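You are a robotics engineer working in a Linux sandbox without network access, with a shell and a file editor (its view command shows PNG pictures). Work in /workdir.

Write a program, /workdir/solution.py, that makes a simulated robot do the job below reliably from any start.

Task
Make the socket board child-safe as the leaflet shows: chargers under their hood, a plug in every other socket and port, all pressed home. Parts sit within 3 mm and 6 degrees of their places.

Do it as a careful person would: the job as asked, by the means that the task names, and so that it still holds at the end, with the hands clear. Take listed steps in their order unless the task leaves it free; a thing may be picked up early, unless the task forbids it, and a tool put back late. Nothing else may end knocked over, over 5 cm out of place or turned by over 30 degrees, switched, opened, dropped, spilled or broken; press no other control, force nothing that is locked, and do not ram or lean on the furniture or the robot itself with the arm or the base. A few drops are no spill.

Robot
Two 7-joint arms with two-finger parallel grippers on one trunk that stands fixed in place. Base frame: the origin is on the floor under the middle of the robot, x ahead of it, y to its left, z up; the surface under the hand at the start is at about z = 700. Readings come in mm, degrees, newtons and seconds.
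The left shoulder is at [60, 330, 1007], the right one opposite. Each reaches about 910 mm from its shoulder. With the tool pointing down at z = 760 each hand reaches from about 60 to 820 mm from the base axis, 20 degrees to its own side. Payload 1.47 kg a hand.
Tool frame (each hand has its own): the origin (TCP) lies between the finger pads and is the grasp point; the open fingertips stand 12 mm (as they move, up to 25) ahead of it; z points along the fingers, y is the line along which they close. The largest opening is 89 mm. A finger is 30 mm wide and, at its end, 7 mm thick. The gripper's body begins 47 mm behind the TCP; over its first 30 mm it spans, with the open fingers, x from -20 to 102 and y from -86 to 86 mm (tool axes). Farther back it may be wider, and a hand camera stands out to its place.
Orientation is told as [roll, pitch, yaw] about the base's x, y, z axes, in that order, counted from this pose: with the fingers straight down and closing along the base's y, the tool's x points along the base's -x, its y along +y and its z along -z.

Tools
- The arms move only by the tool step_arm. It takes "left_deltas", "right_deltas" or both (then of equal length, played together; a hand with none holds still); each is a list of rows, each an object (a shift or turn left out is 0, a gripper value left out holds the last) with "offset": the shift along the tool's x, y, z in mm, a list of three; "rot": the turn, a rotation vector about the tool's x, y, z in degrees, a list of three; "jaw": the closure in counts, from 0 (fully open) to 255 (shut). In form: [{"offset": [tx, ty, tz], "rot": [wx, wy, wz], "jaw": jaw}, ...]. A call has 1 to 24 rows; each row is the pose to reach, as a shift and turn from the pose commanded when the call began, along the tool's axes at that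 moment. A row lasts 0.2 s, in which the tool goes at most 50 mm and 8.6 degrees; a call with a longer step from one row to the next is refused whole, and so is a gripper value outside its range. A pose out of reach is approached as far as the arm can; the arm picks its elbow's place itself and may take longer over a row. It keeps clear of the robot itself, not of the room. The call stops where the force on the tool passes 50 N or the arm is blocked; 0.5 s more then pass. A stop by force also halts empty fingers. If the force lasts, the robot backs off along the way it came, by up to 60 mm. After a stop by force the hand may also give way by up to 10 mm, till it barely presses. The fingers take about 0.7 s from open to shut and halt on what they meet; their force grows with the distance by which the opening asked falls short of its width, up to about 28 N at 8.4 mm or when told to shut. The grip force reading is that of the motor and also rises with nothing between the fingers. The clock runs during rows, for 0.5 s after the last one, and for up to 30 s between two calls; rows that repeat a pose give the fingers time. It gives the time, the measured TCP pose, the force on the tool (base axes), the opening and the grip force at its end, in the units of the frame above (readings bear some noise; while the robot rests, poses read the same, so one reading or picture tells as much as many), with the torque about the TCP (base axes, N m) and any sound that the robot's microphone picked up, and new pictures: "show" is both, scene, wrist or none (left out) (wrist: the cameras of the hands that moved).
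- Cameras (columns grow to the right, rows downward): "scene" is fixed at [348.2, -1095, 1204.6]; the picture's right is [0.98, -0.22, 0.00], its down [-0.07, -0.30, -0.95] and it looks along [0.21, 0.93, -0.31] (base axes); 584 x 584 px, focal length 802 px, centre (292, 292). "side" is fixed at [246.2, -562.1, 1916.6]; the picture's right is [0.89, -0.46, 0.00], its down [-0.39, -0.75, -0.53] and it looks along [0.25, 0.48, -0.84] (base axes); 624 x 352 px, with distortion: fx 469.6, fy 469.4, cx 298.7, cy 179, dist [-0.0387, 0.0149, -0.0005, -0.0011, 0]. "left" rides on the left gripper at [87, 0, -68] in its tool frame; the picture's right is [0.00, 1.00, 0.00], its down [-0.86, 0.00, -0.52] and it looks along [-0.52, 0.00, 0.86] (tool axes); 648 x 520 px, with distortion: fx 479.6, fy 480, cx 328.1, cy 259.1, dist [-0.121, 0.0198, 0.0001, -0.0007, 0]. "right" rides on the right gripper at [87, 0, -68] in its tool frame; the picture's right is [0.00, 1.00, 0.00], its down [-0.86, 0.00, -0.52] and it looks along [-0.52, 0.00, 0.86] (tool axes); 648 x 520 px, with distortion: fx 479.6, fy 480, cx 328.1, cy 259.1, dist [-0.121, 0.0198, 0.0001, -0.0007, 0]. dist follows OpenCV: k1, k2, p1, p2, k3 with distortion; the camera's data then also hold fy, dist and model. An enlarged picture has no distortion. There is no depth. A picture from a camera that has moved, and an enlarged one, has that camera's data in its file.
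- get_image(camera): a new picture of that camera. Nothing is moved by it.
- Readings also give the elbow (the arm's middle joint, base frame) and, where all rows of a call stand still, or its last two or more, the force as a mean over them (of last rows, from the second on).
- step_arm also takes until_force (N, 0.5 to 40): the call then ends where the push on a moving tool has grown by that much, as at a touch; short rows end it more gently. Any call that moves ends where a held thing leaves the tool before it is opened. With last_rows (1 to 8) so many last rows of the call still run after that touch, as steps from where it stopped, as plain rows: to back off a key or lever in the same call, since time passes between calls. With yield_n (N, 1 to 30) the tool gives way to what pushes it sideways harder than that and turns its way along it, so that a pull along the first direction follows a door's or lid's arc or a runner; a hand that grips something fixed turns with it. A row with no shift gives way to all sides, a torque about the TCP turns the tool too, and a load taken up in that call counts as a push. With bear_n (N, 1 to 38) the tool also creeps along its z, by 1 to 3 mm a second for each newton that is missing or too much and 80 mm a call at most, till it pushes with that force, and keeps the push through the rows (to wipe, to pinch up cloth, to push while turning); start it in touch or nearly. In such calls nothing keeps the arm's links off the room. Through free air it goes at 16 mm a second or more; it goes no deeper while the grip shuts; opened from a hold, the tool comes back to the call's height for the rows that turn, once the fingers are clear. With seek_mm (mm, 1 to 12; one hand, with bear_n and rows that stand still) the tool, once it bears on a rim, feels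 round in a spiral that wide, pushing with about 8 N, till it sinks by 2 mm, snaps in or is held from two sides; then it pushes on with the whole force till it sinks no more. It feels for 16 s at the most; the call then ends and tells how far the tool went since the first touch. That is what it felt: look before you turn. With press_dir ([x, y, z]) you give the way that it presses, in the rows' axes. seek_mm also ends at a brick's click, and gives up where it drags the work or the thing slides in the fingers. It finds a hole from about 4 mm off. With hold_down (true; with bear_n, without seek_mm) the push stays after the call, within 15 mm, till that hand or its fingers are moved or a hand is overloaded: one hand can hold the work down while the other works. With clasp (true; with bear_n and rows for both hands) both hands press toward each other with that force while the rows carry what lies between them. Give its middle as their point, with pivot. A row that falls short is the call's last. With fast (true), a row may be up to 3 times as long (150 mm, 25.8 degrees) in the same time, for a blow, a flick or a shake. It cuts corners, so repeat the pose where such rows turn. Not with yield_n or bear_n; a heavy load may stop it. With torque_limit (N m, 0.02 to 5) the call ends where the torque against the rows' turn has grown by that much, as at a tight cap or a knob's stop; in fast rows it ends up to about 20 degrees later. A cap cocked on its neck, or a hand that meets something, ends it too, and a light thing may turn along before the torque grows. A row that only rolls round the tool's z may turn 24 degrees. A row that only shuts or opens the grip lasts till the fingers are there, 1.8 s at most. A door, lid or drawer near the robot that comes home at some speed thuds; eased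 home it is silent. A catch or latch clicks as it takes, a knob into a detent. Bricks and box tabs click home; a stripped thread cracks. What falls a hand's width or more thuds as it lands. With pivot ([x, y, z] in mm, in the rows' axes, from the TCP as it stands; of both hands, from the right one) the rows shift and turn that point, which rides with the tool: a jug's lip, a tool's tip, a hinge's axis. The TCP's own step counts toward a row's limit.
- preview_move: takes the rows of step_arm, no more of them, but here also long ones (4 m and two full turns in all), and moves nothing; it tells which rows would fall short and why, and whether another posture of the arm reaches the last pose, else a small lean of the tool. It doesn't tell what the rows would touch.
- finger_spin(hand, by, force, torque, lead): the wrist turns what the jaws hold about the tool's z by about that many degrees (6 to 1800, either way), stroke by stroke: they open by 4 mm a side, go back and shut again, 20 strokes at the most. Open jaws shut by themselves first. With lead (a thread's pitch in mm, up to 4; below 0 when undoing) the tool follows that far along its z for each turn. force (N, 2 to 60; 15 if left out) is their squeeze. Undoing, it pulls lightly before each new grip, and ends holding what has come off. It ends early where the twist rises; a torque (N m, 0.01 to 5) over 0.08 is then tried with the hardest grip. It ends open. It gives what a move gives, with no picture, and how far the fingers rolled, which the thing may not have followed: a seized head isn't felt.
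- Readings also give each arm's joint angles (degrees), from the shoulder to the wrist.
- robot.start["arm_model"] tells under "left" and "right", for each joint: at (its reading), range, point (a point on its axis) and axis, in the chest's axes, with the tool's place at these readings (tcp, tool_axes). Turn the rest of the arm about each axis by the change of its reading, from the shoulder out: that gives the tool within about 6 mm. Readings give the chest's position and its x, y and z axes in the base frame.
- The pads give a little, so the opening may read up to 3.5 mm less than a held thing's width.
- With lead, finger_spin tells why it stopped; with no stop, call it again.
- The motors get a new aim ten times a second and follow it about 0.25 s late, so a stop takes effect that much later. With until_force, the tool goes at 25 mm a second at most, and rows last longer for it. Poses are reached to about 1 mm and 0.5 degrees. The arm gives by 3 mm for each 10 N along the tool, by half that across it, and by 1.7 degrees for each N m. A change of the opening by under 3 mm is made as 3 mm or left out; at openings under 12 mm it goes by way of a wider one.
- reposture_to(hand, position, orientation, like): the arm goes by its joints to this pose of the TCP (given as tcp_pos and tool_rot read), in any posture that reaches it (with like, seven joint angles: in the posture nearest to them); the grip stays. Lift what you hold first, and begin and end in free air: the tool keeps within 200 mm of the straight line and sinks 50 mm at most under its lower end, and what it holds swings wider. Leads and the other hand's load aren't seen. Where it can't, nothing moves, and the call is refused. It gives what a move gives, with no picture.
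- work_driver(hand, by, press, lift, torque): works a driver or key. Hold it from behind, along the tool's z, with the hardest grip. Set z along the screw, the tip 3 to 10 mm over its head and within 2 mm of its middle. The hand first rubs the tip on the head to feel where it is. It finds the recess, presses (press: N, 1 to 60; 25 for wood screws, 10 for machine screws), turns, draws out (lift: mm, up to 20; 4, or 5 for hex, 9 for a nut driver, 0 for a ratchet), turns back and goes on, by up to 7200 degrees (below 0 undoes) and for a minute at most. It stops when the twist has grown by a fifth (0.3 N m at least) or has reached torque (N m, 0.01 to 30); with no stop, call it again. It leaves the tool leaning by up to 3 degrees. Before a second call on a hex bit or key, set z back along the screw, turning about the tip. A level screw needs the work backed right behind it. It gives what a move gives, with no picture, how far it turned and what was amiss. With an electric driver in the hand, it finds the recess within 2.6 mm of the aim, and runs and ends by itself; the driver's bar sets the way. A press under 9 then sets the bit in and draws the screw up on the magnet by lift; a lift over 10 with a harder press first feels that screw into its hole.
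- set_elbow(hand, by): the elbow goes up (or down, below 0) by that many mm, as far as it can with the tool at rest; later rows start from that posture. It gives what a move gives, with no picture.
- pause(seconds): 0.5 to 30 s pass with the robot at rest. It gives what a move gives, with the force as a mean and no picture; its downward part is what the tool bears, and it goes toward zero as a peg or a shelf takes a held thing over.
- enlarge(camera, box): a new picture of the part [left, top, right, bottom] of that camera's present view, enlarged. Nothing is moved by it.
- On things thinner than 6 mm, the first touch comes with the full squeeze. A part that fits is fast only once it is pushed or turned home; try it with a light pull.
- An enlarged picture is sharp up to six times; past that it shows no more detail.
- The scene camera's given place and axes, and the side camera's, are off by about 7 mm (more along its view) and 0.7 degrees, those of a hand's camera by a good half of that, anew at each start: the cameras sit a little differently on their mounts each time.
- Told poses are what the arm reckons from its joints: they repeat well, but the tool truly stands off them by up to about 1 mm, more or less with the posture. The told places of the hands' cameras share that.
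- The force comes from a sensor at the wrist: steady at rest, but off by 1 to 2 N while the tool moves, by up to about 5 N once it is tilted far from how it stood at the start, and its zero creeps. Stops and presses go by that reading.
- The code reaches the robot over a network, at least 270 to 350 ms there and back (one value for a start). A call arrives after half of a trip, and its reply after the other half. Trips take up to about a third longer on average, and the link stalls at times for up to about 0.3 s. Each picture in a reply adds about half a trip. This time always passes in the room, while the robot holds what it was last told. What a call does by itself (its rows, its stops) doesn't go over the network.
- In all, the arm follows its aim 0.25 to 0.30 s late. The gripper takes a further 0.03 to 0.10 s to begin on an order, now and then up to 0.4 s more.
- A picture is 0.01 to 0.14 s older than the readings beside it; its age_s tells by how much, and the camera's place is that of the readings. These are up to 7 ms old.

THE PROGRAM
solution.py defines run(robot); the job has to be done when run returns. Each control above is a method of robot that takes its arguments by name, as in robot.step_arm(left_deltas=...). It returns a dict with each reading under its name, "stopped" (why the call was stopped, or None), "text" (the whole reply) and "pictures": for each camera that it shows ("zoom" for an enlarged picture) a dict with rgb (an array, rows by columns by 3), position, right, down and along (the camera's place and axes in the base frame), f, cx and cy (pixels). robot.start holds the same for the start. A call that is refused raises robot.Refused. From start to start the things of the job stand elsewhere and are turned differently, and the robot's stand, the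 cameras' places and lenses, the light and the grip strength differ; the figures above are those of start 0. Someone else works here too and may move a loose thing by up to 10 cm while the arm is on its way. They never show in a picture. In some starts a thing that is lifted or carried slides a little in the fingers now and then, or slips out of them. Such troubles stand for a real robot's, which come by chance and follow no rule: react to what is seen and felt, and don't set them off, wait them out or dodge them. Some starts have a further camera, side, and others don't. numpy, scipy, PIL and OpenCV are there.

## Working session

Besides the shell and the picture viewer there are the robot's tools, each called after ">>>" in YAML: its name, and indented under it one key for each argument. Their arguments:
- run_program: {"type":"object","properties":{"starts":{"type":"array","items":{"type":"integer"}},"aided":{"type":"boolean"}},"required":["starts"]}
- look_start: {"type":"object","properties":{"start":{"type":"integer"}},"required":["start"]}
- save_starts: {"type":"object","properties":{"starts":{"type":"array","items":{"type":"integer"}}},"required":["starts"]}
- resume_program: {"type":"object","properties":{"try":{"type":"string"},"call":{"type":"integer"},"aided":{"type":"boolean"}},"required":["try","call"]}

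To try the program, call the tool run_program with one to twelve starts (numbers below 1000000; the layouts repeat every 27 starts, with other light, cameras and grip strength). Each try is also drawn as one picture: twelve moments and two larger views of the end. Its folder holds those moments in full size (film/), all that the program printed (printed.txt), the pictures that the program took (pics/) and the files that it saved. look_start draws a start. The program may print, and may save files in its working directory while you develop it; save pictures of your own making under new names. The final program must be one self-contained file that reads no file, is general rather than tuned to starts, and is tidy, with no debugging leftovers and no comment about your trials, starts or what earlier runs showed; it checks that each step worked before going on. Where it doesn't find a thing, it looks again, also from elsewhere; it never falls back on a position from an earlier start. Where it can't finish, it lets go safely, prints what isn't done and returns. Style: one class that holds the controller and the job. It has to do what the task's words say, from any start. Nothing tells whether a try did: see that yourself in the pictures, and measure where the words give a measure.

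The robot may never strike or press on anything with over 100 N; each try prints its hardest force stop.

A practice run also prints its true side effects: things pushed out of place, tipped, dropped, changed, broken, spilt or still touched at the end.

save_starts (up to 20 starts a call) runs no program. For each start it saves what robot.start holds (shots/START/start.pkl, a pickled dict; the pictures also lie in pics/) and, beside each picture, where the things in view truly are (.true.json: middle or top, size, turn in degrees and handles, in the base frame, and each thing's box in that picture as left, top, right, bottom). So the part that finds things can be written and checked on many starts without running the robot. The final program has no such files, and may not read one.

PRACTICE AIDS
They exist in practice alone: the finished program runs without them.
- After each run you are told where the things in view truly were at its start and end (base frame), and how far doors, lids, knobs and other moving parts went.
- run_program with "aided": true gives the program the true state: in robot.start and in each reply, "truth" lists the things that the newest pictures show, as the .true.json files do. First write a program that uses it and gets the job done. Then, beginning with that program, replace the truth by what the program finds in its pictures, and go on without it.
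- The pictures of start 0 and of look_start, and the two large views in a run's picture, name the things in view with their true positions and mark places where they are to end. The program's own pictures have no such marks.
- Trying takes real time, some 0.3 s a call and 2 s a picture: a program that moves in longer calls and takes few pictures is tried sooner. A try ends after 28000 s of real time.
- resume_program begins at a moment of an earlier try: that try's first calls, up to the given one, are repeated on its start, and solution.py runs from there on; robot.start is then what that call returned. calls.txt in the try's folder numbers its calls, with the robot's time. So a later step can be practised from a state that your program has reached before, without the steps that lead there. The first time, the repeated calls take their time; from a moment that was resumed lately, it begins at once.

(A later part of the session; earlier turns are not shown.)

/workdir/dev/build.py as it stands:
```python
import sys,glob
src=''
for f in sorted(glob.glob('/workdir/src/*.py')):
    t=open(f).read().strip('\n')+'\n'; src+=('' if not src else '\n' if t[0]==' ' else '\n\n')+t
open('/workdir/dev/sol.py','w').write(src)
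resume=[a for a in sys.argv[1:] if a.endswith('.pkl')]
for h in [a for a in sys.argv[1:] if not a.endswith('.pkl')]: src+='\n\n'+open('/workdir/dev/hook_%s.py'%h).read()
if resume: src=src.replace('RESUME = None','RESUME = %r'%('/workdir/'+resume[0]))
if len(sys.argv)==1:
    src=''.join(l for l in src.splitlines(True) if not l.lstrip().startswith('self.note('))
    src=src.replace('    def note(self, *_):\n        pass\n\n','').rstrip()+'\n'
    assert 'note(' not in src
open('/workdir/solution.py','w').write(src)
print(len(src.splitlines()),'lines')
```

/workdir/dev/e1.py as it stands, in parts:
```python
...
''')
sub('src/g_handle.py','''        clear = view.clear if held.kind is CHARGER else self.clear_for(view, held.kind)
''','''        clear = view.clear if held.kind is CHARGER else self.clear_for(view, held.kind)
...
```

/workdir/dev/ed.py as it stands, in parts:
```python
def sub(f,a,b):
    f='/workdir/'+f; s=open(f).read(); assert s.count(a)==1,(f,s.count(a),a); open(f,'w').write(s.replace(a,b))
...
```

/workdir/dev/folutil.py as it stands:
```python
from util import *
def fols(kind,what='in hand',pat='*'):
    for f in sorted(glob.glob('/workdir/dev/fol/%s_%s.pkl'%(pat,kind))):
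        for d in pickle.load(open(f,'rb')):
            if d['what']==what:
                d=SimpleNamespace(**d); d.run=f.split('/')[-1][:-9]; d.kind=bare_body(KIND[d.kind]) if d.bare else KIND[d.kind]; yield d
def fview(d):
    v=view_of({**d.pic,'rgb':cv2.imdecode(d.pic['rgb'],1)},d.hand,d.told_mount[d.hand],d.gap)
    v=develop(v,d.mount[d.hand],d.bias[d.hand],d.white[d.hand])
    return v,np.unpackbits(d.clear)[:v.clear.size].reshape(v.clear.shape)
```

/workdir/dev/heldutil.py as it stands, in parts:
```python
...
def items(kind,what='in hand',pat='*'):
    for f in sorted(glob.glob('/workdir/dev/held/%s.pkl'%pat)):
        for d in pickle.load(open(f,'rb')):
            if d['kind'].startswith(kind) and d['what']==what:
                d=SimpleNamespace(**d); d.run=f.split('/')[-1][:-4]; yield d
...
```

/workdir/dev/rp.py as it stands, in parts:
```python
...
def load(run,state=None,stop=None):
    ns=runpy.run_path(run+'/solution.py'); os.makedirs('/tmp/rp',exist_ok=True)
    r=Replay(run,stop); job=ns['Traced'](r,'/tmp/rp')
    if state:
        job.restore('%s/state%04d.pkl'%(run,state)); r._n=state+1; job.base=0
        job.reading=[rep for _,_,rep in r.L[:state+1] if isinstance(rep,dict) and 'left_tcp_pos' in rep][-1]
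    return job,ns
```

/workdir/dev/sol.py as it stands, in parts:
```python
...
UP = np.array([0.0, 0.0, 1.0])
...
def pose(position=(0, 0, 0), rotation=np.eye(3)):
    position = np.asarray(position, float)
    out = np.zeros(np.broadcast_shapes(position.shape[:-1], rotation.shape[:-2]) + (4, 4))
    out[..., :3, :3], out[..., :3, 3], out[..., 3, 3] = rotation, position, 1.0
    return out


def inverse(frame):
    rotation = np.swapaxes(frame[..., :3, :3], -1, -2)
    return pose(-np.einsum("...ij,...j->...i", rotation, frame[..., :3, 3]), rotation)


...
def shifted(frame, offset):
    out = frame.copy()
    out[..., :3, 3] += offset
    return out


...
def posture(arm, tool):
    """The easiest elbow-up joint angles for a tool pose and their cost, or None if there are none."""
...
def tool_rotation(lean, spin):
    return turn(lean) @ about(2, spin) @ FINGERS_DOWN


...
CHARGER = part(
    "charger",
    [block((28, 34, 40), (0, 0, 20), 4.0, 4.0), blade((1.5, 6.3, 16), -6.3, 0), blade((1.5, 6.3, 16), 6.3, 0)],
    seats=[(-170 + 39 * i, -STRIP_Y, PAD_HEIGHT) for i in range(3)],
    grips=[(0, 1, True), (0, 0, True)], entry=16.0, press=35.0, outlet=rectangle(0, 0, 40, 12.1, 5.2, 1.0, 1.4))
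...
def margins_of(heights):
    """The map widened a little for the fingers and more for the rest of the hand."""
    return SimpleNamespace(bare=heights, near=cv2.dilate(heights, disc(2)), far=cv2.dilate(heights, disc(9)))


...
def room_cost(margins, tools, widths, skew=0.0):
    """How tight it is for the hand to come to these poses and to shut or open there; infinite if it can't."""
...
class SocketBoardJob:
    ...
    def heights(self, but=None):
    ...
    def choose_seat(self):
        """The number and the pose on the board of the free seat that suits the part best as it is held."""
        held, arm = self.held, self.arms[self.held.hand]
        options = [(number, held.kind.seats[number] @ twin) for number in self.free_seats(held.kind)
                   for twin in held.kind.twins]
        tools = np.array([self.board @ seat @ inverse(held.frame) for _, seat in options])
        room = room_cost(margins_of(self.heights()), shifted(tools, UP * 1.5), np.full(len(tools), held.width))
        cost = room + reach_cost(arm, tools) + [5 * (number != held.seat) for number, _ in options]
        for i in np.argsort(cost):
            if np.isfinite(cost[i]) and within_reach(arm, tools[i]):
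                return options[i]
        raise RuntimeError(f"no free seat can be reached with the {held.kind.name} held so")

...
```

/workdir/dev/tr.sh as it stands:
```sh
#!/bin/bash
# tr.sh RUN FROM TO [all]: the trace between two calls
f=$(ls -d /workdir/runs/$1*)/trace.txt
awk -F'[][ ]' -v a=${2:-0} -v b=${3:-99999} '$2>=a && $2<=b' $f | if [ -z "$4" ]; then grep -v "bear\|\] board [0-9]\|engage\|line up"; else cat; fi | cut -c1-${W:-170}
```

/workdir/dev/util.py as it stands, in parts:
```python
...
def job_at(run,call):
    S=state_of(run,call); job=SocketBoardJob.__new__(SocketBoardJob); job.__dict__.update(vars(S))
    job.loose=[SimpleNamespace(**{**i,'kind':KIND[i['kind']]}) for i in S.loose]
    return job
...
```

```bash
cd /workdir/dev; cat > e3.py <<'E'
from ed import *
sub('src/g_handle.py','''        room = room_cost(margins_of(self.heights()), shifted(tools, UP * 1.5), np.full(len(tools), held.width))
''','''        roomy = margins_of(self.heights())
        room = np.min([room_cost(margins, shifted(tools, UP * 1.5), np.full(len(tools), held.width)) + surcharge
                       for margins, surcharge in ((roomy, 0), (SimpleNamespace(near=roomy.bare, far=roomy.far), 8))], 0)
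''')
E
python e3.py; cd ..; python dev/build.py log trace; awk 'length>120' dev/sol.py | cut -c1-80; cd dev; python - <<'E'
from folutil import *
run='/workdir/runs/032_start103'; job=job_at(run,738); job.loose=[]
d=[d for d in fols('char','in hand','032_start103') if d.call==738][0]; v,c=fview(d)
job.held=SimpleNamespace(hand='left',kind=CHARGER,frame=inverse(v.tool)@d.result[0],width=34.,seat=0)
print(job.choose_seat()[0])
E
python show.py ../runs/032_start102 650 654 658 664 671 675 681 2>/dev/null; ./tr.sh 032_start102 644 712 | cut -c1-170
```

```text
2285 lines
        self.note("engage", (inverse(self.board @ seat) @ self.tool(hand) @ self
            self.note("engage", (inverse(self.board @ seat) @ self.tool(hand) @ 
0
[644 958] seated charger [586.8, 11.8, 782.9] tilt 1 yaw 23 share 0.62 [0.4, -0.21, -1.6]
[644 958] === deliver hood [ 750. -403.  741.]
[645 966] straighten left [   5.   41.   35.   88.  -27.   60. -110.]
[651 973] inspect hood [749.9, -403.1, 741.0] tilt 90 yaw -90 share 0.94
[651 973] plan right w 56.6 skew 0 seat None cost 11.4 pitch 90 end [655.3, -225.4, 740.5] tilt 90 tooltilt 8
[654 982] before the grasp hood [749.9, -403.0, 740.8] tilt 90 yaw -90 share 0.97
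[658 988] in hand hood [749.3, -402.5, 780.5] tilt 89 yaw -90 share 0.96 moved [0.3, -0.3, 1.1] [-0.3, 0.1, 0.3]
[661 992] in hand hood [630.6, -239.8, 762.7] tilt 91 yaw -60 share 0.92 moved [0.2, -0.0, -0.4] [0.9, -0.1, 0.1]
[672 1008] inspect hood [629.0, -239.9, 741.4] tilt 90 yaw -60 share 0.89
[672 1008] plan right w 44.0 skew 0 seat None cost 9.6 pitch 60 end [629.0, -239.9, 715.0] tilt 0 tooltilt 60
[675 1015] before the grasp hood [629.5, -239.6, 741.4] tilt 90 yaw -59 share 0.12
[675 1015] SETBACK the hood is not seen where it was
[675 1015] === deliver hood [ 629. -240.  741.]
[684 1027] inspect hood [646.9, -234.0, 747.7] tilt 0 yaw 12 share 0.02
[684 1027] SETBACK the hood is not where it was
[695 1044] straighten right [ 42.  12. -13.  81. -16.  59.  35.]
[704 1054] listed [('hood', [729, -236, 739])]
[704 1054] === deliver hood [ 729. -236.  739.]
[705 1062] straighten left [  2.  14.  34.  82. -30.  60.  42.]
[711 1070] inspect hood [726.1, -237.2, 741.4] tilt 90 yaw -58 share 0.81
[711 1070] plan right w 44.0 skew 0 seat None cost 9.0 pitch 53 end [726.1, -237.2, 715.0] tilt 0 tooltilt 53
```

>>> run_program:
  starts: [107,108,109,110,111,112]

```text
start 107: the program ran to its end; ended at 1047 s after 666 calls; force stops 0; side effects: none; picture: runs/033_start107/film.png
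truly, at the start (base frame, mm): socket board middle [559.0, -77.0, 739.0], turned -174.0 degrees; wall charger middle [536.0, 305.0, 747.0], turned -90.0 degrees; wall charger middle [600.0, 305.0, 747.0], turned -90.0 degrees; wall charger middle [664.0, 305.0, 747.0], turned -90.0 degrees; three-pin safety plug middle [541.0, 107.0, 732.0], turned -82.0 degrees; three-pin safety plug middle [806.0, 97.0, 732.0], turned -137.0 degrees; three-pin safety plug middle [846.0, 263.0, 732.0], turned -35.0 degrees; three-pin safety plug middle [655.0, 369.0, 732.0], turned 76.0 degrees; three-pin safety plug middle [600.0, 396.0, 717.0], turned -88.0 degrees; three-pin safety plug middle [882.0, 193.0, 732.0], turned 131.0 degrees; two-pin safety plug middle [550.0, -345.0, 735.0], turned -90.0 degrees; two-pin safety plug middle [605.0, -345.0, 735.0], turned -90.0 degrees; two-pin safety plug middle [660.0, -345.0, 735.0], turned -90.0 degrees; port plug middle [541.0, -420.0, 738.0], turned -90.0 degrees; port plug middle [587.0, -420.0, 738.0], turned -90.0 degrees; port plug middle [633.0, -420.0, 738.0], turned -90.0 degrees
truly, at the end (base frame, mm): socket board middle [556.0, -78.0, 739.0], turned -174.0 degrees; wall charger middle [681.0, -9.0, 777.0], turned -174.0 degrees; wall charger middle [719.0, -5.0, 777.0], turned 6.0 degrees; wall charger middle [642.0, -13.0, 777.0], turned 6.0 degrees; three-pin safety plug middle [718.0, -94.0, 757.0], turned -174.0 degrees; three-pin safety plug middle [551.0, -111.0, 756.0], turned -174.0 degrees; three-pin safety plug middle [496.0, -117.0, 755.0], turned -174.0 degrees; three-pin safety plug middle [607.0, -105.0, 756.0], turned -174.0 degrees; three-pin safety plug middle [663.0, -100.0, 756.0], turned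 -174.0 degrees; three-pin safety plug middle [440.0, -122.0, 755.0], turned -174.0 degrees; two-pin safety plug middle [590.0, -19.0, 756.0], turned 6.0 degrees; two-pin safety plug middle [548.0, -23.0, 756.0], turned 6.0 degrees; two-pin safety plug middle [507.0, -27.0, 756.0], turned 6.0 degrees; port plug middle [463.0, -32.0, 758.0], turned -174.0 degrees; port plug middle [433.0, -34.0, 758.0], turned 6.0 degrees; port plug middle [373.0, -41.0, 757.0], turned 6.0 degrees
All parts are seated.
time 1046.6 calls 667

start 108: the program ran to its end; ended at 1215 s after 768 calls; force stops 0; side effects: none; picture: runs/033_start108/film.png
truly, at the start (base frame, mm): socket board middle [619.0, 78.0, 739.0], turned -22.0 degrees; wall charger middle [536.0, 405.0, 747.0], turned -90.0 degrees; wall charger middle [600.0, 405.0, 747.0], turned -90.0 degrees; wall charger middle [664.0, 405.0, 747.0], turned -90.0 degrees; three-pin safety plug middle [533.0, 308.0, 735.0], turned -90.0 degrees; three-pin safety plug middle [736.0, 525.0, 717.0], turned 144.0 degrees; three-pin safety plug middle [647.0, 308.0, 735.0], turned -90.0 degrees; three-pin safety plug middle [774.0, 372.0, 732.0], turned -93.0 degrees; three-pin safety plug middle [761.0, 308.0, 735.0], turned -90.0 degrees; three-pin safety plug middle [917.0, 287.0, 732.0], turned -160.0 degrees; two-pin safety plug middle [550.0, -245.0, 735.0], turned -90.0 degrees; two-pin safety plug middle [605.0, -245.0, 735.0], turned -90.0 degrees; two-pin safety plug middle [660.0, -245.0, 735.0], turned -90.0 degrees; port plug middle [541.0, -320.0, 738.0], turned -90.0 degrees; port plug middle [587.0, -320.0, 738.0], turned -90.0 degrees; port plug middle [633.0, -320.0, 738.0],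 turned -90.0 degrees
truly, at the end (base frame, mm): socket board middle [614.0, 78.0, 739.0], turned -22.0 degrees; wall charger middle [508.0, 61.0, 776.0], turned -22.0 degrees; wall charger middle [471.0, 75.0, 775.0], turned 158.0 degrees; wall charger middle [435.0, 90.0, 775.0], turned 158.0 degrees; three-pin safety plug middle [737.0, 63.0, 757.0], turned -22.0 degrees; three-pin safety plug middle [478.0, 168.0, 755.0], turned -22.0 degrees; three-pin safety plug middle [685.0, 84.0, 756.0], turned -22.0 degrees; three-pin safety plug middle [582.0, 126.0, 756.0], turned -22.0 degrees; three-pin safety plug middle [633.0, 105.0, 756.0], turned -22.0 degrees; three-pin safety plug middle [530.0, 147.0, 755.0], turned -22.0 degrees; two-pin safety plug middle [634.0, 10.0, 757.0], turned 158.0 degrees; two-pin safety plug middle [595.0, 25.0, 756.0], turned 158.0 degrees; two-pin safety plug middle [556.0, 41.0, 756.0], turned 158.0 degrees; port plug middle [702.0, -18.0, 760.0], turned -22.0 degrees; port plug middle [730.0, -29.0, 760.0], turned 158.0 degrees; port plug middle [674.0, -7.0, 759.0], turned 158.0 degrees
Setback: the three-pin plug is not seen where it was.
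Setback: the three-pin plug is not where it was.
All parts are seated.
time 1215.1 calls 769

start 109: the program ran to its end; ended at 1037 s after 655 calls; force stops 0; side effects: none; picture: runs/033_start109/film.png
truly, at the start (base frame, mm): socket board middle [663.0, 30.0, 740.0], turned -90.0 degrees; wall charger middle [536.0, 405.0, 747.0], turned -90.0 degrees; wall charger middle [600.0, 405.0, 747.0], turned -90.0 degrees; wall charger middle [664.0, 405.0, 747.0], turned -90.0 degrees; three-pin safety plug middle [525.0, 230.0, 732.0], turned -79.0 degrees; three-pin safety plug middle [726.0, 401.0, 732.0], turned -175.0 degrees; three-pin safety plug middle [696.0, 470.0, 732.0], turned -34.0 degrees; three-pin safety plug middle [829.0, 417.0, 732.0], turned 60.0 degrees; three-pin safety plug middle [664.0, 305.0, 735.0], turned -101.0 degrees; three-pin safety plug middle [595.0, 537.0, 716.0], turned 89.0 degrees; two-pin safety plug middle [550.0, -245.0, 735.0], turned -90.0 degrees; two-pin safety plug middle [605.0, -245.0, 735.0], turned -90.0 degrees; two-pin safety plug middle [660.0, -245.0, 735.0], turned -90.0 degrees; port plug middle [541.0, -320.0, 738.0], turned -90.0 degrees; port plug middle [587.0, -320.0, 738.0], turned -90.0 degrees; port plug middle [633.0, -320.0, 738.0], turned -90.0 degrees
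truly, at the end (base frame, mm): socket board middle [662.0, 30.0, 740.0], turned -90.0 degrees; wall charger middle [606.0, 161.0, 777.0], turned -90.0 degrees; wall charger middle [606.0, 122.0, 777.0], turned -90.0 degrees; wall charger middle [606.0, 200.0, 777.0], turned 90.0 degrees; three-pin safety plug middle [694.0, 190.0, 757.0], turned -90.0 degrees; three-pin safety plug middle [694.0, -34.0, 757.0], turned -90.0 degrees; three-pin safety plug middle [694.0, 22.0, 757.0], turned -90.0 degrees; three-pin safety plug middle [695.0, -90.0, 757.0], turned -90.0 degrees; three-pin safety plug middle [694.0, 78.0, 757.0], turned -90.0 degrees; three-pin safety plug middle [694.0, 134.0, 757.0], turned -90.0 degrees; two-pin safety plug middle [606.0, -14.0, 758.0], turned -90.0 degrees; two-pin safety plug middle [606.0, 28.0, 758.0], turned 90.0 degrees; two-pin safety plug middle [606.0, 70.0, 758.0], turned 90.0 degrees; port plug middle [606.0, -88.0, 760.0], turned -90.0 degrees; port plug middle [607.0, -148.0, 760.0], turned -89.0 degrees; port plug middle [606.0, -118.0, 760.0], turned 90.0 degrees
All parts are seated.
time 1036.5 calls 656

start 110: the program ran to its end; ended at 1344 s after 829 calls; force stops 0; side effects: none; picture: runs/033_start110/film.png
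truly, at the start (base frame, mm): socket board middle [529.0, 189.0, 738.0], turned 5.0 degrees; wall charger middle [536.0, 455.0, 747.0], turned -90.0 degrees; wall charger middle [600.0, 455.0, 747.0], turned -90.0 degrees; wall charger middle [664.0, 455.0, 747.0], turned -90.0 degrees; three-pin safety plug middle [533.0, 358.0, 735.0], turned -90.0 degrees; three-pin safety plug middle [629.0, 357.0, 735.0], turned -114.0 degrees; three-pin safety plug middle [800.0, 266.0, 732.0], turned 121.0 degrees; three-pin safety plug middle [868.0, 331.0, 731.0], turned -175.0 degrees; three-pin safety plug middle [722.0, 360.0, 735.0], turned 88.0 degrees; three-pin safety plug middle [804.0, 459.0, 732.0], turned -35.0 degrees; two-pin safety plug middle [550.0, -195.0, 735.0], turned -90.0 degrees; two-pin safety plug middle [605.0, -195.0, 735.0], turned -90.0 degrees; two-pin safety plug middle [660.0, -195.0, 735.0], turned -90.0 degrees; port plug middle [541.0, -270.0, 738.0], turned -90.0 degrees; port plug middle [587.0, -270.0, 738.0], turned -90.0 degrees; port plug middle [633.0, -270.0, 738.0], turned -90.0 degrees
truly, at the end (base frame, mm): socket board middle [519.0, 189.0, 738.0], turned 4.0 degrees; wall charger middle [430.0, 127.0, 775.0], turned -176.0 degrees; wall charger middle [391.0, 124.0, 774.0], turned -176.0 degrees; wall charger middle [353.0, 122.0, 774.0], turned -176.0 degrees; three-pin safety plug middle [637.0, 228.0, 756.0], turned 4.0 degrees; three-pin safety plug middle [581.0, 225.0, 756.0], turned 4.0 degrees; three-pin safety plug middle [469.0, 218.0, 755.0], turned 4.0 degrees; three-pin safety plug middle [357.0, 210.0, 754.0], turned 4.0 degrees; three-pin safety plug middle [525.0, 221.0, 755.0], turned 4.0 degrees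; three-pin safety plug middle [413.0, 214.0, 755.0], turned 4.0 degrees; two-pin safety plug middle [566.0, 135.0, 756.0], turned -176.0 degrees; two-pin safety plug middle [525.0, 133.0, 756.0], turned -176.0 degrees; two-pin safety plug middle [483.0, 130.0, 755.0], turned -177.0 degrees; port plug middle [610.0, 139.0, 759.0], turned 4.0 degrees; port plug middle [700.0, 145.0, 760.0], turned 4.0 degrees; port plug middle [640.0, 141.0, 759.0], turned -177.0 degrees
Setback: the move was stopped: stopped in row 15 (right hand): the held thing left the tool; the commanded pose is now the measured one.
Setback: the arm finds no way to its rest.
All parts are seated.
time 1343.8 calls 830

start 111: the program ran to its end; ended at 1157 s after 711 calls; force stops 0; side effects: none; picture: runs/033_start111/film.png
truly, at the start (base frame, mm): socket board middle [660.0, -2.0, 739.0], turned -170.0 degrees; wall charger middle [586.0, 405.0, 747.0], turned -90.0 degrees; wall charger middle [650.0, 405.0, 747.0], turned -90.0 degrees; wall charger middle [714.0, 405.0, 747.0], turned -90.0 degrees; three-pin safety plug middle [706.0, 222.0, 732.0], turned 142.0 degrees; three-pin safety plug middle [864.0, 255.0, 732.0], turned -60.0 degrees; three-pin safety plug middle [745.0, 497.0, 717.0], turned 153.0 degrees; three-pin safety plug middle [840.0, 420.0, 732.0], turned -72.0 degrees; three-pin safety plug middle [621.0, 505.0, 717.0], turned -56.0 degrees; three-pin safety plug middle [886.0, 181.0, 732.0], turned 82.0 degrees; two-pin safety plug middle [600.0, -245.0, 735.0], turned -90.0 degrees; two-pin safety plug middle [655.0, -245.0, 735.0], turned -90.0 degrees; two-pin safety plug middle [710.0, -245.0, 735.0], turned -90.0 degrees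; port plug middle [591.0, -320.0, 738.0], turned -90.0 degrees; port plug middle [637.0, -320.0, 738.0], turned -90.0 degrees; port plug middle [683.0, -320.0, 738.0], turned -90.0 degrees
truly, at the end (base frame, mm): socket board middle [654.0, -6.0, 739.0], turned -171.0 degrees; wall charger middle [736.0, 64.0, 777.0], turned 9.0 degrees; wall charger middle [814.0, 75.0, 777.0], turned 7.0 degrees; wall charger middle [775.0, 70.0, 777.0], turned 9.0 degrees; three-pin safety plug middle [651.0, -39.0, 756.0], turned -171.0 degrees; three-pin safety plug middle [762.0, -22.0, 757.0], turned -171.0 degrees; three-pin safety plug middle [596.0, -47.0, 755.0], turned -171.0 degrees; three-pin safety plug middle [540.0, -55.0, 755.0], turned -171.0 degrees; three-pin safety plug middle [706.0, -30.0, 756.0], turned -171.0 degrees; three-pin safety plug middle [817.0, -13.0, 757.0], turned -171.0 degrees; two-pin safety plug middle [685.0, 56.0, 757.0], turned 9.0 degrees; two-pin safety plug middle [644.0, 49.0, 756.0], turned -171.0 degrees; two-pin safety plug middle [602.0, 43.0, 756.0], turned 9.0 degrees; port plug middle [559.0, 36.0, 758.0], turned 10.0 degrees; port plug middle [499.0, 27.0, 758.0], turned 8.0 degrees; port plug middle [529.0, 31.0, 758.0], turned 9.0 degrees
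Setback: the move was stopped: stopped in row 11 (left hand): the held thing left the tool; the commanded pose is now the measured one.
All parts are seated.
time 1156.5 calls 712

start 112: the program ran to its end; ended at 1196 s after 693 calls; force stops 0; side effects: none; picture: runs/033_start112/film.png
truly, at the start (base frame, mm): socket board middle [562.0, 36.0, 739.0], turned 156.0 degrees; wall charger middle [536.0, 355.0, 747.0], turned -90.0 degrees; wall charger middle [600.0, 355.0, 747.0], turned -90.0 degrees; wall charger middle [664.0, 355.0, 747.0], turned -90.0 degrees; three-pin safety plug middle [570.0, 257.0, 735.0], turned 152.0 degrees; three-pin safety plug middle [555.0, 481.0, 716.0], turned -68.0 degrees; three-pin safety plug middle [804.0, 384.0, 732.0], turned 80.0 degrees; three-pin safety plug middle [849.0, 96.0, 732.0], turned 89.0 degrees; three-pin safety plug middle [743.0, 307.0, 731.0], turned -28.0 degrees; three-pin safety plug middle [846.0, 290.0, 733.0], turned 105.0 degrees; two-pin safety plug middle [550.0, -295.0, 735.0], turned -90.0 degrees; two-pin safety plug middle [605.0, -295.0, 735.0], turned -90.0 degrees; two-pin safety plug middle [660.0, -295.0, 735.0], turned -90.0 degrees; port plug middle [541.0, -370.0, 738.0], turned -90.0 degrees; port plug middle [587.0, -370.0, 738.0], turned -90.0 degrees; port plug middle [633.0, -370.0, 738.0], turned -90.0 degrees
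truly, at the end (base frame, mm): socket board middle [560.0, 31.0, 739.0], turned 156.0 degrees; wall charger middle [737.0, 13.0, 778.0], turned -24.0 degrees; wall charger middle [702.0, 29.0, 777.0], turned -24.0 degrees; wall charger middle [666.0, 45.0, 777.0], turned -24.0 degrees; three-pin safety plug middle [692.0, -64.0, 757.0], turned 156.0 degrees; three-pin safety plug middle [641.0, -41.0, 757.0], turned 156.0 degrees; three-pin safety plug middle [539.0, 5.0, 756.0], turned 156.0 degrees; three-pin safety plug middle [437.0, 51.0, 755.0], turned 156.0 degrees; three-pin safety plug middle [590.0, -18.0, 756.0], turned 156.0 degrees; three-pin safety plug middle [488.0, 28.0, 755.0], turned 156.0 degrees; two-pin safety plug middle [619.0, 66.0, 757.0], turned 156.0 degrees; two-pin safety plug middle [580.0, 83.0, 756.0], turned 156.0 degrees; two-pin safety plug middle [542.0, 100.0, 756.0], turned 156.0 degrees; port plug middle [502.0, 118.0, 758.0], turned -24.0 degrees; port plug middle [474.0, 130.0, 758.0], turned 156.0 degrees; port plug middle [447.0, 143.0, 758.0], turned 156.0 degrees
All parts are seated.
time 1195.9 calls 694
```

```bash
cd /workdir/dev; python sm.py 033_start110 033_start111 033_start112 | cut -c1-240; grep -n "SETBACK\|straighten\|NO ROUTE\|STOP" ../runs/033_start110/trace.txt | grep -v "as was asked\|sank\|felt" | cut -c1-200 | tail -32
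```

```text
# 033_start110
L63431 
51 three i.79/t2 L:w12,p0>5 snap S0.7/.00 
83 three i.85/t2 L:w12,p0>4 snap S0.6/.00 
114 three i.75/t3 L:w12,p0>3 snap S0.8/.00 
145 three i.93/t0 L:w24,p15>2 seek snap S0.7/.00 
180 three i.99/t1 L:w12,p15>1 T-3 snap S1.0/.00 
221 three i.90/t60 L:w36,p90>N i.93/t59 L:w12,p15>0 T-1 T-2 snap S0.2/.00 
288 two-p i.94/t1 R:w12,p8>2 snap S1.0/.00 
321 two-p i.91/t1 R:w12,p0>1 snap S0.6/.99 
353 two-p i.91/t1 R:w12,p0>0 snap S0.4/.00 
384 port i.88/t4 R:w18,p15>0 h.00(2,-1|4)@397 seek snap S-1.2/.00 
415 port i.86/t4 R:w18,p15>1 h.00(2,-1|3)@428 STOP@430(t hand): the held thing left the tool; the) !!@430 the move was stopped: stopped in row 15 (right hand): the held thing left the tool; the commanded pose is now the measured one!! L0033
451 port i.87/t3 R:w18,p15>1 h.00(0,-2|3)@465 seek snap S-1.3/.00 
485 port i.99/t90 L:w18,p30,sk20>N h.85(2,3|2)@499 i.00/t0 L:w13,p0>3 seek snap S-0.6/.69 
542 port i.85/t3 R:w18,p23>2 seek snap S-1.5/.00 
576 charg i.81/t0 L:w28,p0>2 T-1 snap T-2 S-0.5/.93 
615 charg i.83/t3 L:w34,p0>1 T-2 T-2 snap S-0.4/.98 
654 charg i.86/t1 L:w34,p0>0 h.99(-0,3|0)@671 T-1 T-1 T-1 snap S-0.6/.99 
696 hood i.89/t90 L:w56,p90>N i.90/t90 L:w14,p30>0 !!@752 the arm finds no way to its rest!! L00001 
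781 hood i.85/t90 L:w14,p23>0 T-1 T-2 snap S1.8/.87
# 033_start111
L63431 
52 three i.92/t1 L:w12,p15>2 snap S1.1/.00 
86 three i.91/t1 L:w12,p8>3 snap S0.8/.00 
117 three i.81/t1 L:w12,p8>4 snap S1.0/.00 
149 three i.89/t0 L:w24,p23>5 snap S0.9/.00 
180 three i.72/t1 L:w24,p38>1 snap S0.8/.00 
213 three i.98/t1 L:w36,p38>N i.98/t1 R:w12,p38>0 snap S1.1/.00 
277 two-p i.89/t1 R:w12,p15>0 snap S1.5/.00 
309 two-p i.90/t1 R:w12,p8>1 snap S1.1/.00 
342 two-p i.93/t1 R:w12,p0>2 snap S0.8/.00 
373 port i.80/t5 R:w13,p0>0 snap S-0.6/.00 
403 port i.81/t5 R:w13,p0>2 snap S-0.5/.00 
435 port i.80/t2 R:w18,p0>1 snap S-0.7/.99 
467 port i.81/t7 R:w18,p8>3 h.00(1,-0|6)@480 snap S-0.5/.00 
497 charg i.71/t1 L:w34,p15>2 snap S-1.3/.98 
529 charg i.76/t1 L:w34,p15>1 STOP@544( hand): the held thing left the tool; the ) !!@544 the move was stopped: stopped in row 11 (left hand): the held thing left the tool; the commanded pose is now the measured one!! L00021 
565 charg i.86/t90 L:w34,p30>0 b0.51 h.67(2,1|-2)@580 h.65(0,-0|1)@586 h.68(0,-0|1)@589 snap S0.4/.48 
605 charg i.77/t0 L:w34,p15>1 h.96(-1,3|-1)@626 snap S-1.8/.91 
646 hood i.93/t90 R:w44,p60>N i.84/t0 L:w14,p23>0 snap S2.5/.87 S0.4/.99
# 033_start112
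NOROUTE@25 L63431 
52 three i.97/t131 L:w36,p97>N i.99/t60 L:w24,p15>1 seek snap S0.5/.00 
112 three i.80/t2 L:w12,p15>0 seek snap S0.9/.84 
149 three i.80/t60 L:w12,p30>N i.99/t1 L:w12,p0>2 seek snap S0.7/.00 
204 three i.97/t0 L:w24,p15>3 seek snap S1.2/.00 
235 three i.96/t12 L:w24,p38>4 snap S1.1/.00 
269 three i.95/t1 L:w24,p30>5 snap S1.1/.00 
302 two-p i.84/t1 R:w12,p0>0 snap S0.7/.00 
338 two-p i.79/t2 R:w12,p0>1 h.98(1,2|-4)@353 snap S0.9/.00 
375 two-p i.86/t1 R:w12,p0>2 bl seek snap S0.8/.00 
410 port i.83/t0 R:w13,p0>0 h.96(-3,1|0)@423 seek snap S-1.1/.00 
441 port i.83/t0 R:w18,p0>1 snap S-1.1/.00 
475 port i.75/t2 R:w18,p0>2 seek snap S-0.8/.00 
511 port i.79/t6 R:w18,p0>3 h.99(1,-1|6)@526 bl snap S-0.8/.00 
547 charg i.82/t1 L:w34,p15>0 seek snap S-2.2/.97 
582 charg i.84/t1 L:w34,p8>1 h.89(-2,3|2)@595 seek snap S-1.9/.94 
619 charg i.84/t1 L:w34,p0>2 snap S-0.6/.98 
650 hood i.93/t90 R:w44,p38>0 bl bl snap bl bl S-0.2/.51
1:[3 10] straighten left [ 105.  -34.  -88.  106.  -35.   78. -154.]
2:[4 16] straighten right [  25.   -3.    6.  115.    0.   68. -149.]
9:[30 57] straighten left [-107.   47.   76.  140.   28.   48. -147.]
18:[52 102] straighten right [34. 55. 12. 37.  2. 84. 13.]
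178:[289 463] straighten left [ 15.  -1.   4. 144.   7.  49.  20.]
274:[430 677] STOP stopped in row 15 (right hand): the held thing left the tool; the commanded pose is now the measured one [-0.3  0.4  0.3]
275:[430 677] SETBACK the move was stopped: stopped in row 15 (right hand): the held thing left the tool; the commanded pose is now the measured one
277:[442 695] straighten right [ 17.  12.  16.  82. -24.  59.  40.]
281:[452 716] straighten left [ 21.  12.  11.  82. -23.  59.  38.]
307:[486 776] straighten right [43. 61. -3. 50. -6. 60. 40.]
336:[543 876] straighten left [ 10.  49.   9.  69.  -7.  62. -66.]
362:[577 940] straighten right [ 49.  59. -14.  59.  -1.  45.  38.]
455:[698 1108] straighten left [ 39.  -8.  -3. 151.  -2.  37.  43.]
458:[707 1132] straighten right [   3.   28.   20.   88.   -5.   48. -131.]
463:[725 1168] straighten left [ -9.  42.  40.  93.   3.  42. 108.]
466:[732 1182] straighten right [ 30.  21.  15.  88. -24.  65. -41.]
469:[752 1215] SETBACK the arm finds no way to its rest
470:[762 1238] straighten left [-74. -68. 106. 118. -66.  -8. 140.]
472:[772 1253] straighten left [  8.  13.  27.  81. -27.  61.  41.]
478:[791 1285] straighten right [ -25.   15.   43.  101.   15.   61. -145.]
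505:[829 1344] straighten left [ 28. -21.  12. 162. -35.  24.  74.]
```

```bash
cd /workdir/dev; ./tr.sh 033_start110 696 800 | cut -c1-200; python - <<'E'
from util import *
L=logs.load('/workdir/runs/033_start110')
for k in range(736,764):
    n,kw,r=L[k]
    if isinstance(r,dict) and 'left_tcp_pos' in r: print(k,n,[ (a,len(b) if isinstance(b,list) else b) for a,b in kw.items()],r['left_tcp_pos'],r['left_tool_rot'],np.round(r['left_joint angles']),r['left_finger_gap'],str(r.get('stopped'))[:150],r.get('heard'))
    else: print(k,n,(r['text'] if isinstance(r,dict) else r)[:300])
E
```

```text
[696 1101] seated charger [354.9, 119.7, 781.7] tilt 1 yaw 5 share 0.99 [-0.18, 0.1, -0.56]
[696 1101] === deliver hood [790. -60. 742.]
[698 1108] straighten left [ 39.  -8.  -3. 151.  -2.  37.  43.]
[706 1122] inspect hood [787.8, -59.8, 741.5] tilt 90 yaw 176 share 0.89
[706 1122] plan left w 56.6 skew 0 seat None cost 11.1 pitch 90 end [659.2, -40.0, 780.4] tilt 90 tooltilt 30
[707 1132] straighten right [   3.   28.   20.   88.   -5.   48. -131.]
[711 1140] before the grasp hood [788.4, -59.7, 741.3] tilt 90 yaw 176 share 0.88
[715 1147] in hand hood [788.3, -59.0, 781.3] tilt 90 yaw 176 share 1.00 moved [0.2, 0.7, -0.4] [-0.1, -0.5, 0.3]
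[718 1153] in hand hood [628.7, -39.0, 801.2] tilt 90 yaw -91 share 0.99 moved [-0.0, 0.1, 0.1] [-0.0, 0.4, -0.1]
[721 1159] STOP stopped in row 10 (left hand): the force on the tool changed by as much as was asked; the commanded pose now lies on the row's line, as far along as the t
[725 1168] straighten left [ -9.  42.  40.  93.   3.  42. 108.]
[731 1176] inspect hood [628.6, -39.8, 781.3] tilt 90 yaw 154 share 0.90
[731 1176] plan left w 14.0 skew 0 seat 0 cost 4.7 pitch 30 end [393.4, 123.1, 754.8] tilt 0 tooltilt 30
[732 1182] straighten right [ 30.  21.  15.  88. -24.  65. -41.]
[736 1190] before the grasp hood [628.8, -40.2, 781.1] tilt 90 yaw -9 share 0.96
[740 1198] in hand hood [628.8, -39.7, 820.8] tilt 90 yaw -34 share 1.00 moved [1.6, 0.7, 0.1] [-0.4, 0.4, 0.0]
[752 1215] SETBACK the arm finds no way to its rest
[762 1238] straighten left [-74. -68. 106. 118. -66.  -8. 140.]
[772 1253] straighten left [  8.  13.  27.  81. -27.  61.  41.]
[781 1261] listed [('hood', [629, -39, 778])]
[781 1261] === deliver hood [629. -39. 778.]
[790 1278] inspect hood [628.8, -38.7, 781.4] tilt 90 yaw 116 share 0.85
[790 1278] plan left w 14.0 skew 0 seat 0 cost 5.3 pitch 23 end [393.8, 121.5, 757.9] tilt 0 tooltilt 23
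[791 1285] straighten right [ -25.   15.   43.  101.   15.   61. -145.]
[796 1295] before the grasp hood [629.5, -39.0, 781.1] tilt 90 yaw 3 share 1.00
[800 1301] in hand hood [630.2, -37.9, 821.1] tilt 90 yaw -45 share 1.00 moved [-0.3, 0.4, 0.7] [-0.1, -0.3, 0.0]
736 enlarge 1.37 times; it has an f, cx and cy of its own
737 step_arm [('left_deltas', 8), ('until_force', 7)] [569.4, -40.6, 786.2] [-0.2, 59.7, 179.9] [-105.  -43.  144.  110. -104.   23.  153.] 22.7 None None
738 step_arm [('left_deltas', 1)] [569.4, -40.7, 786.3] [-0.2, 59.7, 179.9] [-105.  -43.  144.  110. -104.   23.  152.] 14.0 None None
739 step_arm [('left_deltas', 4)] [569.6, -39.9, 826.3] [-0.2, 59.6, 179.9] [-104.  -37.  143.  112. -100.   23.  145.] 14.0 None None
740 enlarge 1.08 times; it has an f, cx and cy of its own
741 step_arm [('left_deltas', 18)] [505.8, 584.4, 1099.4] [0.1, 0.5, -179.9] [-155.  -14.  116.   86.   13.   87.  -39.] 14.0 None None
742 set_elbow [('hand', 'left'), ('by', 300)] [505.9, 584.4, 1099.4] [0.1, 0.5, -179.9] [-155.  -14.  116.   86.   13.   87.  -39.] 14.0 None None
743 reposture_to REFUSED it found no way there; nothing moved
744 step_arm [('left_deltas', 1)] [505.6, 584.6, 1059.5] [0.1, 0.5, -179.9] [-152.  -13.  115.   94.   12.   80.  -39.] 14.0 None None
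745 step_arm [('left_deltas', 1)] [505.2, 585.8, 1099.4] [-0.2, -0.3, 179.5] [-156.  -15.  117.   86.   13.   88.  -40.] 14.0 None None
746 set_elbow [('hand', 'left'), ('by', 300)] [505.4, 585.8, 1099.4] [-0.2, -0.3, 179.5] [-156.  -15.  117.   86.   13.   88.  -40.] 14.0 None None
747 reposture_to REFUSED it found no way there; nothing moved
748 step_arm [('left_deltas', 1)] [504.5, 585.7, 1060.2] [-0.2, -0.2, 179.6] [-153.  -14.  115.   93.   12.   81.  -39.] 14.0 None None
749 step_arm [('left_deltas', 1)] [505.4, 584.5, 1100.3] [0.0, 0.1, -180.0] [-155.  -14.  116.   86.   13.   88.  -39.] 14.0 None None
750 set_elbow [('hand', 'left'), ('by', 300)] [505.5, 584.4, 1099.9] [0.1, 0.1, -180.0] [-155.  -14.  116.   86.   13.   88.  -39.] 14.0 None None
751 reposture_to REFUSED it found no way there; nothing moved
752 step_arm [('left_deltas', 1)] [505.2, 584.8, 1060.0] [0.0, 0.2, -180.0] [-152.  -14.  115.   94.   13.   81.  -39.] 14.0 None None
753 step_arm [('left_deltas', 3)] [505.5, 584.7, 1080.0] [0.1, 0.1, -180.0] [-153.  -14.  114.   90.   13.   84.  -39.] 14.0 None None
754 preview_move every row is in reach
755 step_arm [('left_deltas', 18)] [569.8, -39.8, 808.0] [-0.3, 59.5, -179.7] [-78. -70. 123. 117.  50.  -9.  31.] 14.0 None None
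756 set_elbow [('hand', 'left'), ('by', 150)] [570.2, -39.3, 808.1] [-0.4, 59.3, -179.8] [-80. -66. 109. 113. -68.  -7. 138.] 14.0 None None
757 step_arm [('left_deltas', 10), ('until_force', 4)] [569.5, -39.6, 786.2] [-0.1, 59.9, 180.0] [-79. -74. 106. 113. -64. -12. 142.] 14.0 None None
758 step_arm [('left_deltas', 1)] [569.6, -39.6, 785.0] [-0.5, 59.5, 179.6] [-79. -73. 107. 112. -65. -11. 142.] 23.2 None None
759 step_arm [('left_deltas', 3)] [538.8, -39.9, 803.8] [-0.5, 59.5, 179.6] [-74. -68. 106. 118. -66.  -8. 140.] 23.2 None None
760 step_arm [('left_deltas', 17)] [503.6, 585.1, 1098.4] [0.3, 0.0, 180.0] [-93.  41.  97.  84. -41.  99.  -2.] 23.2 None None
761 set_elbow [('hand', 'left'), ('by', 300)] [503.2, 585.5, 1098.8] [0.2, 0.1, -179.9] [-84.  14.  63.  86. -12.  87. -21.] 23.2 None None
762 reposture_to [('hand', 'left'), ('position', 3), ('orientation', 3), ('like', 7)] [504.9, 585.0, 1099.7] [-0.1, -0.2, 179.9] [-28.   8.  -2.  86.   0.  87. -30.] 23.2 None None
763 preview_move every row is in reach
```

```bash
cd /workdir; grep -c "" runs/033_start110/calls.txt; sed -n '741,745p' runs/033_start110/calls.txt | cut -c1-160; cat dev/sol.py > solution.py; cat >> solution.py <<'E'


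def run(robot):
    J = lambda r: np.round(r["left_joint angles"])
    r = robot.start; print("start", J(r), r["left_tcp_pos"])
    now = np.array(r["left_joint angles"]); plain = np.array([-28., 8, -2, 86, 0, 87, -30])
    def attempt(name, pos, like, ori=(0, 0, 180)):
        try:
            kw = {} if like is None else {"like": list(map(float, like))}
            r = robot.reposture_to(hand="left", position=list(pos), orientation=list(ori), **kw); print(name, "ok", J(r), r["time_s"]); return r
        except robot.Refused as e:
            print(name, "refused", e)
    P = [505, 585, 1100]
    attempt("plain", P, plain)
    attempt("lower", [505, 585, 1040], plain)
    attempt("nearer", [440, 540, 1100], plain)
    attempt("half", P, (now + plain) / 2)
    attempt("plain", P, plain)
    attempt("none", P, None)
E
```

```text
826
741 1203.7 s step_arm
742 1204.9 s set_elbow
743 1206.3 s step_arm
744 1208.2 s step_arm
745 1209.4 s set_elbow
```

>>> resume_program:
  try: "033_start110"
  call: 741

```text
start 110: the program ran to its end; ended at 1208 s after 6 calls; force stops 0; side effects: sb hood is still touched; picture: runs/034_start110/film.png
truly, at the start (base frame, mm): socket board middle [529.0, 189.0, 738.0], turned 5.0 degrees; wall charger middle [536.0, 455.0, 747.0], turned -90.0 degrees; wall charger middle [600.0, 455.0, 747.0], turned -90.0 degrees; wall charger middle [664.0, 455.0, 747.0], turned -90.0 degrees; three-pin safety plug middle [533.0, 358.0, 735.0], turned -90.0 degrees; three-pin safety plug middle [629.0, 357.0, 735.0], turned -114.0 degrees; three-pin safety plug middle [800.0, 266.0, 732.0], turned 121.0 degrees; three-pin safety plug middle [868.0, 331.0, 731.0], turned -175.0 degrees; three-pin safety plug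 middle [722.0, 360.0, 735.0], turned 88.0 degrees; three-pin safety plug middle [804.0, 459.0, 732.0], turned -35.0 degrees; two-pin safety plug middle [550.0, -195.0, 735.0], turned -90.0 degrees; two-pin safety plug middle [605.0, -195.0, 735.0], turned -90.0 degrees; two-pin safety plug middle [660.0, -195.0, 735.0], turned -90.0 degrees; port plug middle [541.0, -270.0, 738.0], turned -90.0 degrees; port plug middle [587.0, -270.0, 738.0], turned -90.0 degrees; port plug middle [633.0, -270.0, 738.0], turned -90.0 degrees
truly, at the end (base frame, mm): socket board middle [521.0, 189.0, 738.0], turned 5.0 degrees; wall charger middle [433.0, 125.0, 775.0], turned -175.0 degrees; wall charger middle [394.0, 122.0, 774.0], turned -175.0 degrees; wall charger middle [356.0, 119.0, 774.0], turned -175.0 degrees; three-pin safety plug middle [638.0, 231.0, 756.0], turned 5.0 degrees; three-pin safety plug middle [582.0, 226.0, 756.0], turned 5.0 degrees; three-pin safety plug middle [470.0, 217.0, 755.0], turned 5.0 degrees; three-pin safety plug middle [359.0, 208.0, 754.0], turned 5.0 degrees; three-pin safety plug middle [526.0, 221.0, 755.0], turned 5.0 degrees; three-pin safety plug middle [415.0, 212.0, 755.0], turned 5.0 degrees; two-pin safety plug middle [569.0, 137.0, 756.0], turned -175.0 degrees; two-pin safety plug middle [527.0, 133.0, 756.0], turned -175.0 degrees; two-pin safety plug middle [486.0, 130.0, 755.0], turned -176.0 degrees; port plug middle [613.0, 141.0, 759.0], turned 5.0 degrees; port plug middle [703.0, 148.0, 760.0], turned 5.0 degrees; port plug middle [643.0, 143.0, 759.0], turned -176.0 degrees
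start [-155.  -14.  116.   86.   13.   87.  -39.] [505.9, 584.5, 1099.3]
plain refused it found no way there; nothing moved
lower refused it found no way there; nothing moved
nearer refused it found no way there; nothing moved
half refused it found no way there; nothing moved
plain refused it found no way there; nothing moved
none ok [-147.  -24.   99.   85.   24.   91.  -46.] 1207.6
```

```bash
cd /workdir; cat dev/sol.py > solution.py; cat >> solution.py <<'E'


def run(robot):
    J = lambda r: np.round(r["left_joint angles"])
    import pickle
    r = robot.start; print("start", J(r), r["left_tcp_pos"])
    arm = SimpleNamespace(**vars(pickle.load(__import__("gzip").open("/workdir/runs/033_start110/state0696.pkl"))["arms"]["left"])); print(arm.ranges.tolist())
    def attempt(name, pos, like=None, yaw=180):
        like = posture(arm, pose(pos, tool_rotation(np.zeros(3), yaw))).joints if like is None else like
        try:
            r = robot.reposture_to(hand="left", position=list(pos), orientation=[0, 0, yaw], like=list(map(float, like))); print(name, np.round(like), "ok", J(r), r["time_s"]); return r
        except robot.Refused as e:
            print(name, np.round(like), "refused", e)
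    for name, pos in (("far", [620, 620, 1100]), ("ahead", [560, 330, 1100]), ("high", [505, 585, 1200]), ("side", [300, 700, 1100]), ("near", [380, 480, 1150])):
        if attempt(name, pos): return
E
```

```text
(no output)
```

>>> resume_program:
  try: "033_start110"
  call: 741

```text
start 110: the program crashed; ended at 1203 s after 0 calls; force stops 0; side effects: sb hood is still touched; picture: runs/035_start110/film.png
truly, at the start (base frame, mm): socket board middle [529.0, 189.0, 738.0], turned 5.0 degrees; wall charger middle [536.0, 455.0, 747.0], turned -90.0 degrees; wall charger middle [600.0, 455.0, 747.0], turned -90.0 degrees; wall charger middle [664.0, 455.0, 747.0], turned -90.0 degrees; three-pin safety plug middle [533.0, 358.0, 735.0], turned -90.0 degrees; three-pin safety plug middle [629.0, 357.0, 735.0], turned -114.0 degrees; three-pin safety plug middle [800.0, 266.0, 732.0], turned 121.0 degrees; three-pin safety plug middle [868.0, 331.0, 731.0], turned -175.0 degrees; three-pin safety plug middle [722.0, 360.0, 735.0], turned 88.0 degrees; three-pin safety plug middle [804.0, 459.0, 732.0], turned -35.0 degrees; two-pin safety plug middle [550.0, -195.0, 735.0], turned -90.0 degrees; two-pin safety plug middle [605.0, -195.0, 735.0], turned -90.0 degrees; two-pin safety plug middle [660.0, -195.0, 735.0], turned -90.0 degrees; port plug middle [541.0, -270.0, 738.0], turned -90.0 degrees; port plug middle [587.0, -270.0, 738.0], turned -90.0 degrees; port plug middle [633.0, -270.0, 738.0], turned -90.0 degrees
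truly, at the end (base frame, mm): socket board middle [521.0, 189.0, 738.0], turned 5.0 degrees; wall charger middle [433.0, 125.0, 775.0], turned -175.0 degrees; wall charger middle [394.0, 122.0, 774.0], turned -175.0 degrees; wall charger middle [356.0, 119.0, 774.0], turned -175.0 degrees; three-pin safety plug middle [638.0, 231.0, 756.0], turned 5.0 degrees; three-pin safety plug middle [582.0, 226.0, 756.0], turned 5.0 degrees; three-pin safety plug middle [470.0, 217.0, 755.0], turned 5.0 degrees; three-pin safety plug middle [359.0, 208.0, 754.0], turned 5.0 degrees; three-pin safety plug middle [526.0, 221.0, 755.0], turned 5.0 degrees; three-pin safety plug middle [415.0, 212.0, 755.0], turned 5.0 degrees; two-pin safety plug middle [569.0, 137.0, 756.0], turned -175.0 degrees; two-pin safety plug middle [527.0, 133.0, 756.0], turned -175.0 degrees; two-pin safety plug middle [486.0, 130.0, 755.0], turned -176.0 degrees; port plug middle [613.0, 141.0, 759.0], turned 5.0 degrees; port plug middle [703.0, 148.0, 760.0], turned 5.0 degrees; port plug middle [643.0, 143.0, 759.0], turned -176.0 degrees
start [-155.  -14.  116.   86.   13.   87.  -39.] [505.7, 584.4, 1099.9]
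[[-175.0, 175.0], [-116.0, 118.0], [-175.0, 175.0], [-3.0, 181.0], [-175.0, 175.0], [-95.0, 178.0], [-175.0, 175.0]]
Traceback (most recent call last):
  File "solution.py", line 2173, in run
    if attempt(name, pos): return
       ~~~~~~~^^^^^^^^^^^
  File "solution.py", line 2167, in attempt
    like = posture(arm, pose(pos, tool_rotation(np.zeros(3), yaw))).joints if like is None else like
           ^^^^^^^^^^^^^^^^^^^^^^^^^^^^^^^^^^^^^^^^^^^^^^^^^^^^^^^^^^^^^^^
AttributeError: 'NoneType' object has no attribute 'joints'
```

```bash
cd /workdir; sed -i 's/("far", \[620, 620, 1100\])/("far", [560, 610, 1060])/; s/        like = posture(arm, pose(pos, tool_rotation(np.zeros(3), yaw))).joints if like is None else like/        found = posture(arm, pose(pos, tool_rotation(np.zeros(3), yaw)))\n        if found is None: return print(name, "no posture")\n        like = found.joints/' solution.py
```

```text
(no output)
```

>>> resume_program:
  try: "033_start110"
  call: 741

```text
start 110: the program ran to its end; ended at 1210 s after 5 calls; force stops 0; side effects: sb hood is still touched; picture: runs/036_start110/film.png
truly, at the start (base frame, mm): socket board middle [529.0, 189.0, 738.0], turned 5.0 degrees; wall charger middle [536.0, 455.0, 747.0], turned -90.0 degrees; wall charger middle [600.0, 455.0, 747.0], turned -90.0 degrees; wall charger middle [664.0, 455.0, 747.0], turned -90.0 degrees; three-pin safety plug middle [533.0, 358.0, 735.0], turned -90.0 degrees; three-pin safety plug middle [629.0, 357.0, 735.0], turned -114.0 degrees; three-pin safety plug middle [800.0, 266.0, 732.0], turned 121.0 degrees; three-pin safety plug middle [868.0, 331.0, 731.0], turned -175.0 degrees; three-pin safety plug middle [722.0, 360.0, 735.0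], turned 88.0 degrees; three-pin safety plug middle [804.0, 459.0, 732.0], turned -35.0 degrees; two-pin safety plug middle [550.0, -195.0, 735.0], turned -90.0 degrees; two-pin safety plug middle [605.0, -195.0, 735.0], turned -90.0 degrees; two-pin safety plug middle [660.0, -195.0, 735.0], turned -90.0 degrees; port plug middle [541.0, -270.0, 738.0], turned -90.0 degrees; port plug middle [587.0, -270.0, 738.0], turned -90.0 degrees; port plug middle [633.0, -270.0, 738.0], turned -90.0 degrees
truly, at the end (base frame, mm): socket board middle [521.0, 189.0, 738.0], turned 5.0 degrees; wall charger middle [433.0, 125.0, 775.0], turned -175.0 degrees; wall charger middle [394.0, 122.0, 774.0], turned -175.0 degrees; wall charger middle [356.0, 119.0, 774.0], turned -175.0 degrees; three-pin safety plug middle [638.0, 231.0, 756.0], turned 5.0 degrees; three-pin safety plug middle [582.0, 226.0, 756.0], turned 5.0 degrees; three-pin safety plug middle [470.0, 217.0, 755.0], turned 5.0 degrees; three-pin safety plug middle [359.0, 208.0, 754.0], turned 5.0 degrees; three-pin safety plug middle [526.0, 221.0, 755.0], turned 5.0 degrees; three-pin safety plug middle [415.0, 212.0, 755.0], turned 5.0 degrees; two-pin safety plug middle [569.0, 137.0, 756.0], turned -175.0 degrees; two-pin safety plug middle [527.0, 133.0, 756.0], turned -175.0 degrees; two-pin safety plug middle [486.0, 130.0, 755.0], turned -176.0 degrees; port plug middle [613.0, 141.0, 759.0], turned 5.0 degrees; port plug middle [703.0, 148.0, 760.0], turned 5.0 degrees; port plug middle [643.0, 143.0, 759.0], turned -176.0 degrees
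start [-155.  -14.  116.   86.   13.   87.  -39.] [506.5, 584.6, 1099.2]
[[-175.0, 175.0], [-116.0, 118.0], [-175.0, 175.0], [-3.0, 181.0], [-175.0, 175.0], [-95.0, 178.0], [-175.0, 175.0]]
far [-26.  20.  -4.  76.   1.  84. -30.] refused it found no way there; nothing moved
ahead [ 0.  5. -0. 89.  0. 86. -0.] refused it found no way there; nothing moved
high [-29.  16.  -1.  57.   0. 107. -30.] refused it found no way there; nothing moved
side [-57.  -7.  -0. 103.  -0.  84. -57.] refused it found no way there; nothing moved
near [-21. -22.  -3. 108.  -1.  94. -24.] ok [-21. -22.  -3. 108.  -1.  94. -24.] 1209.6
```

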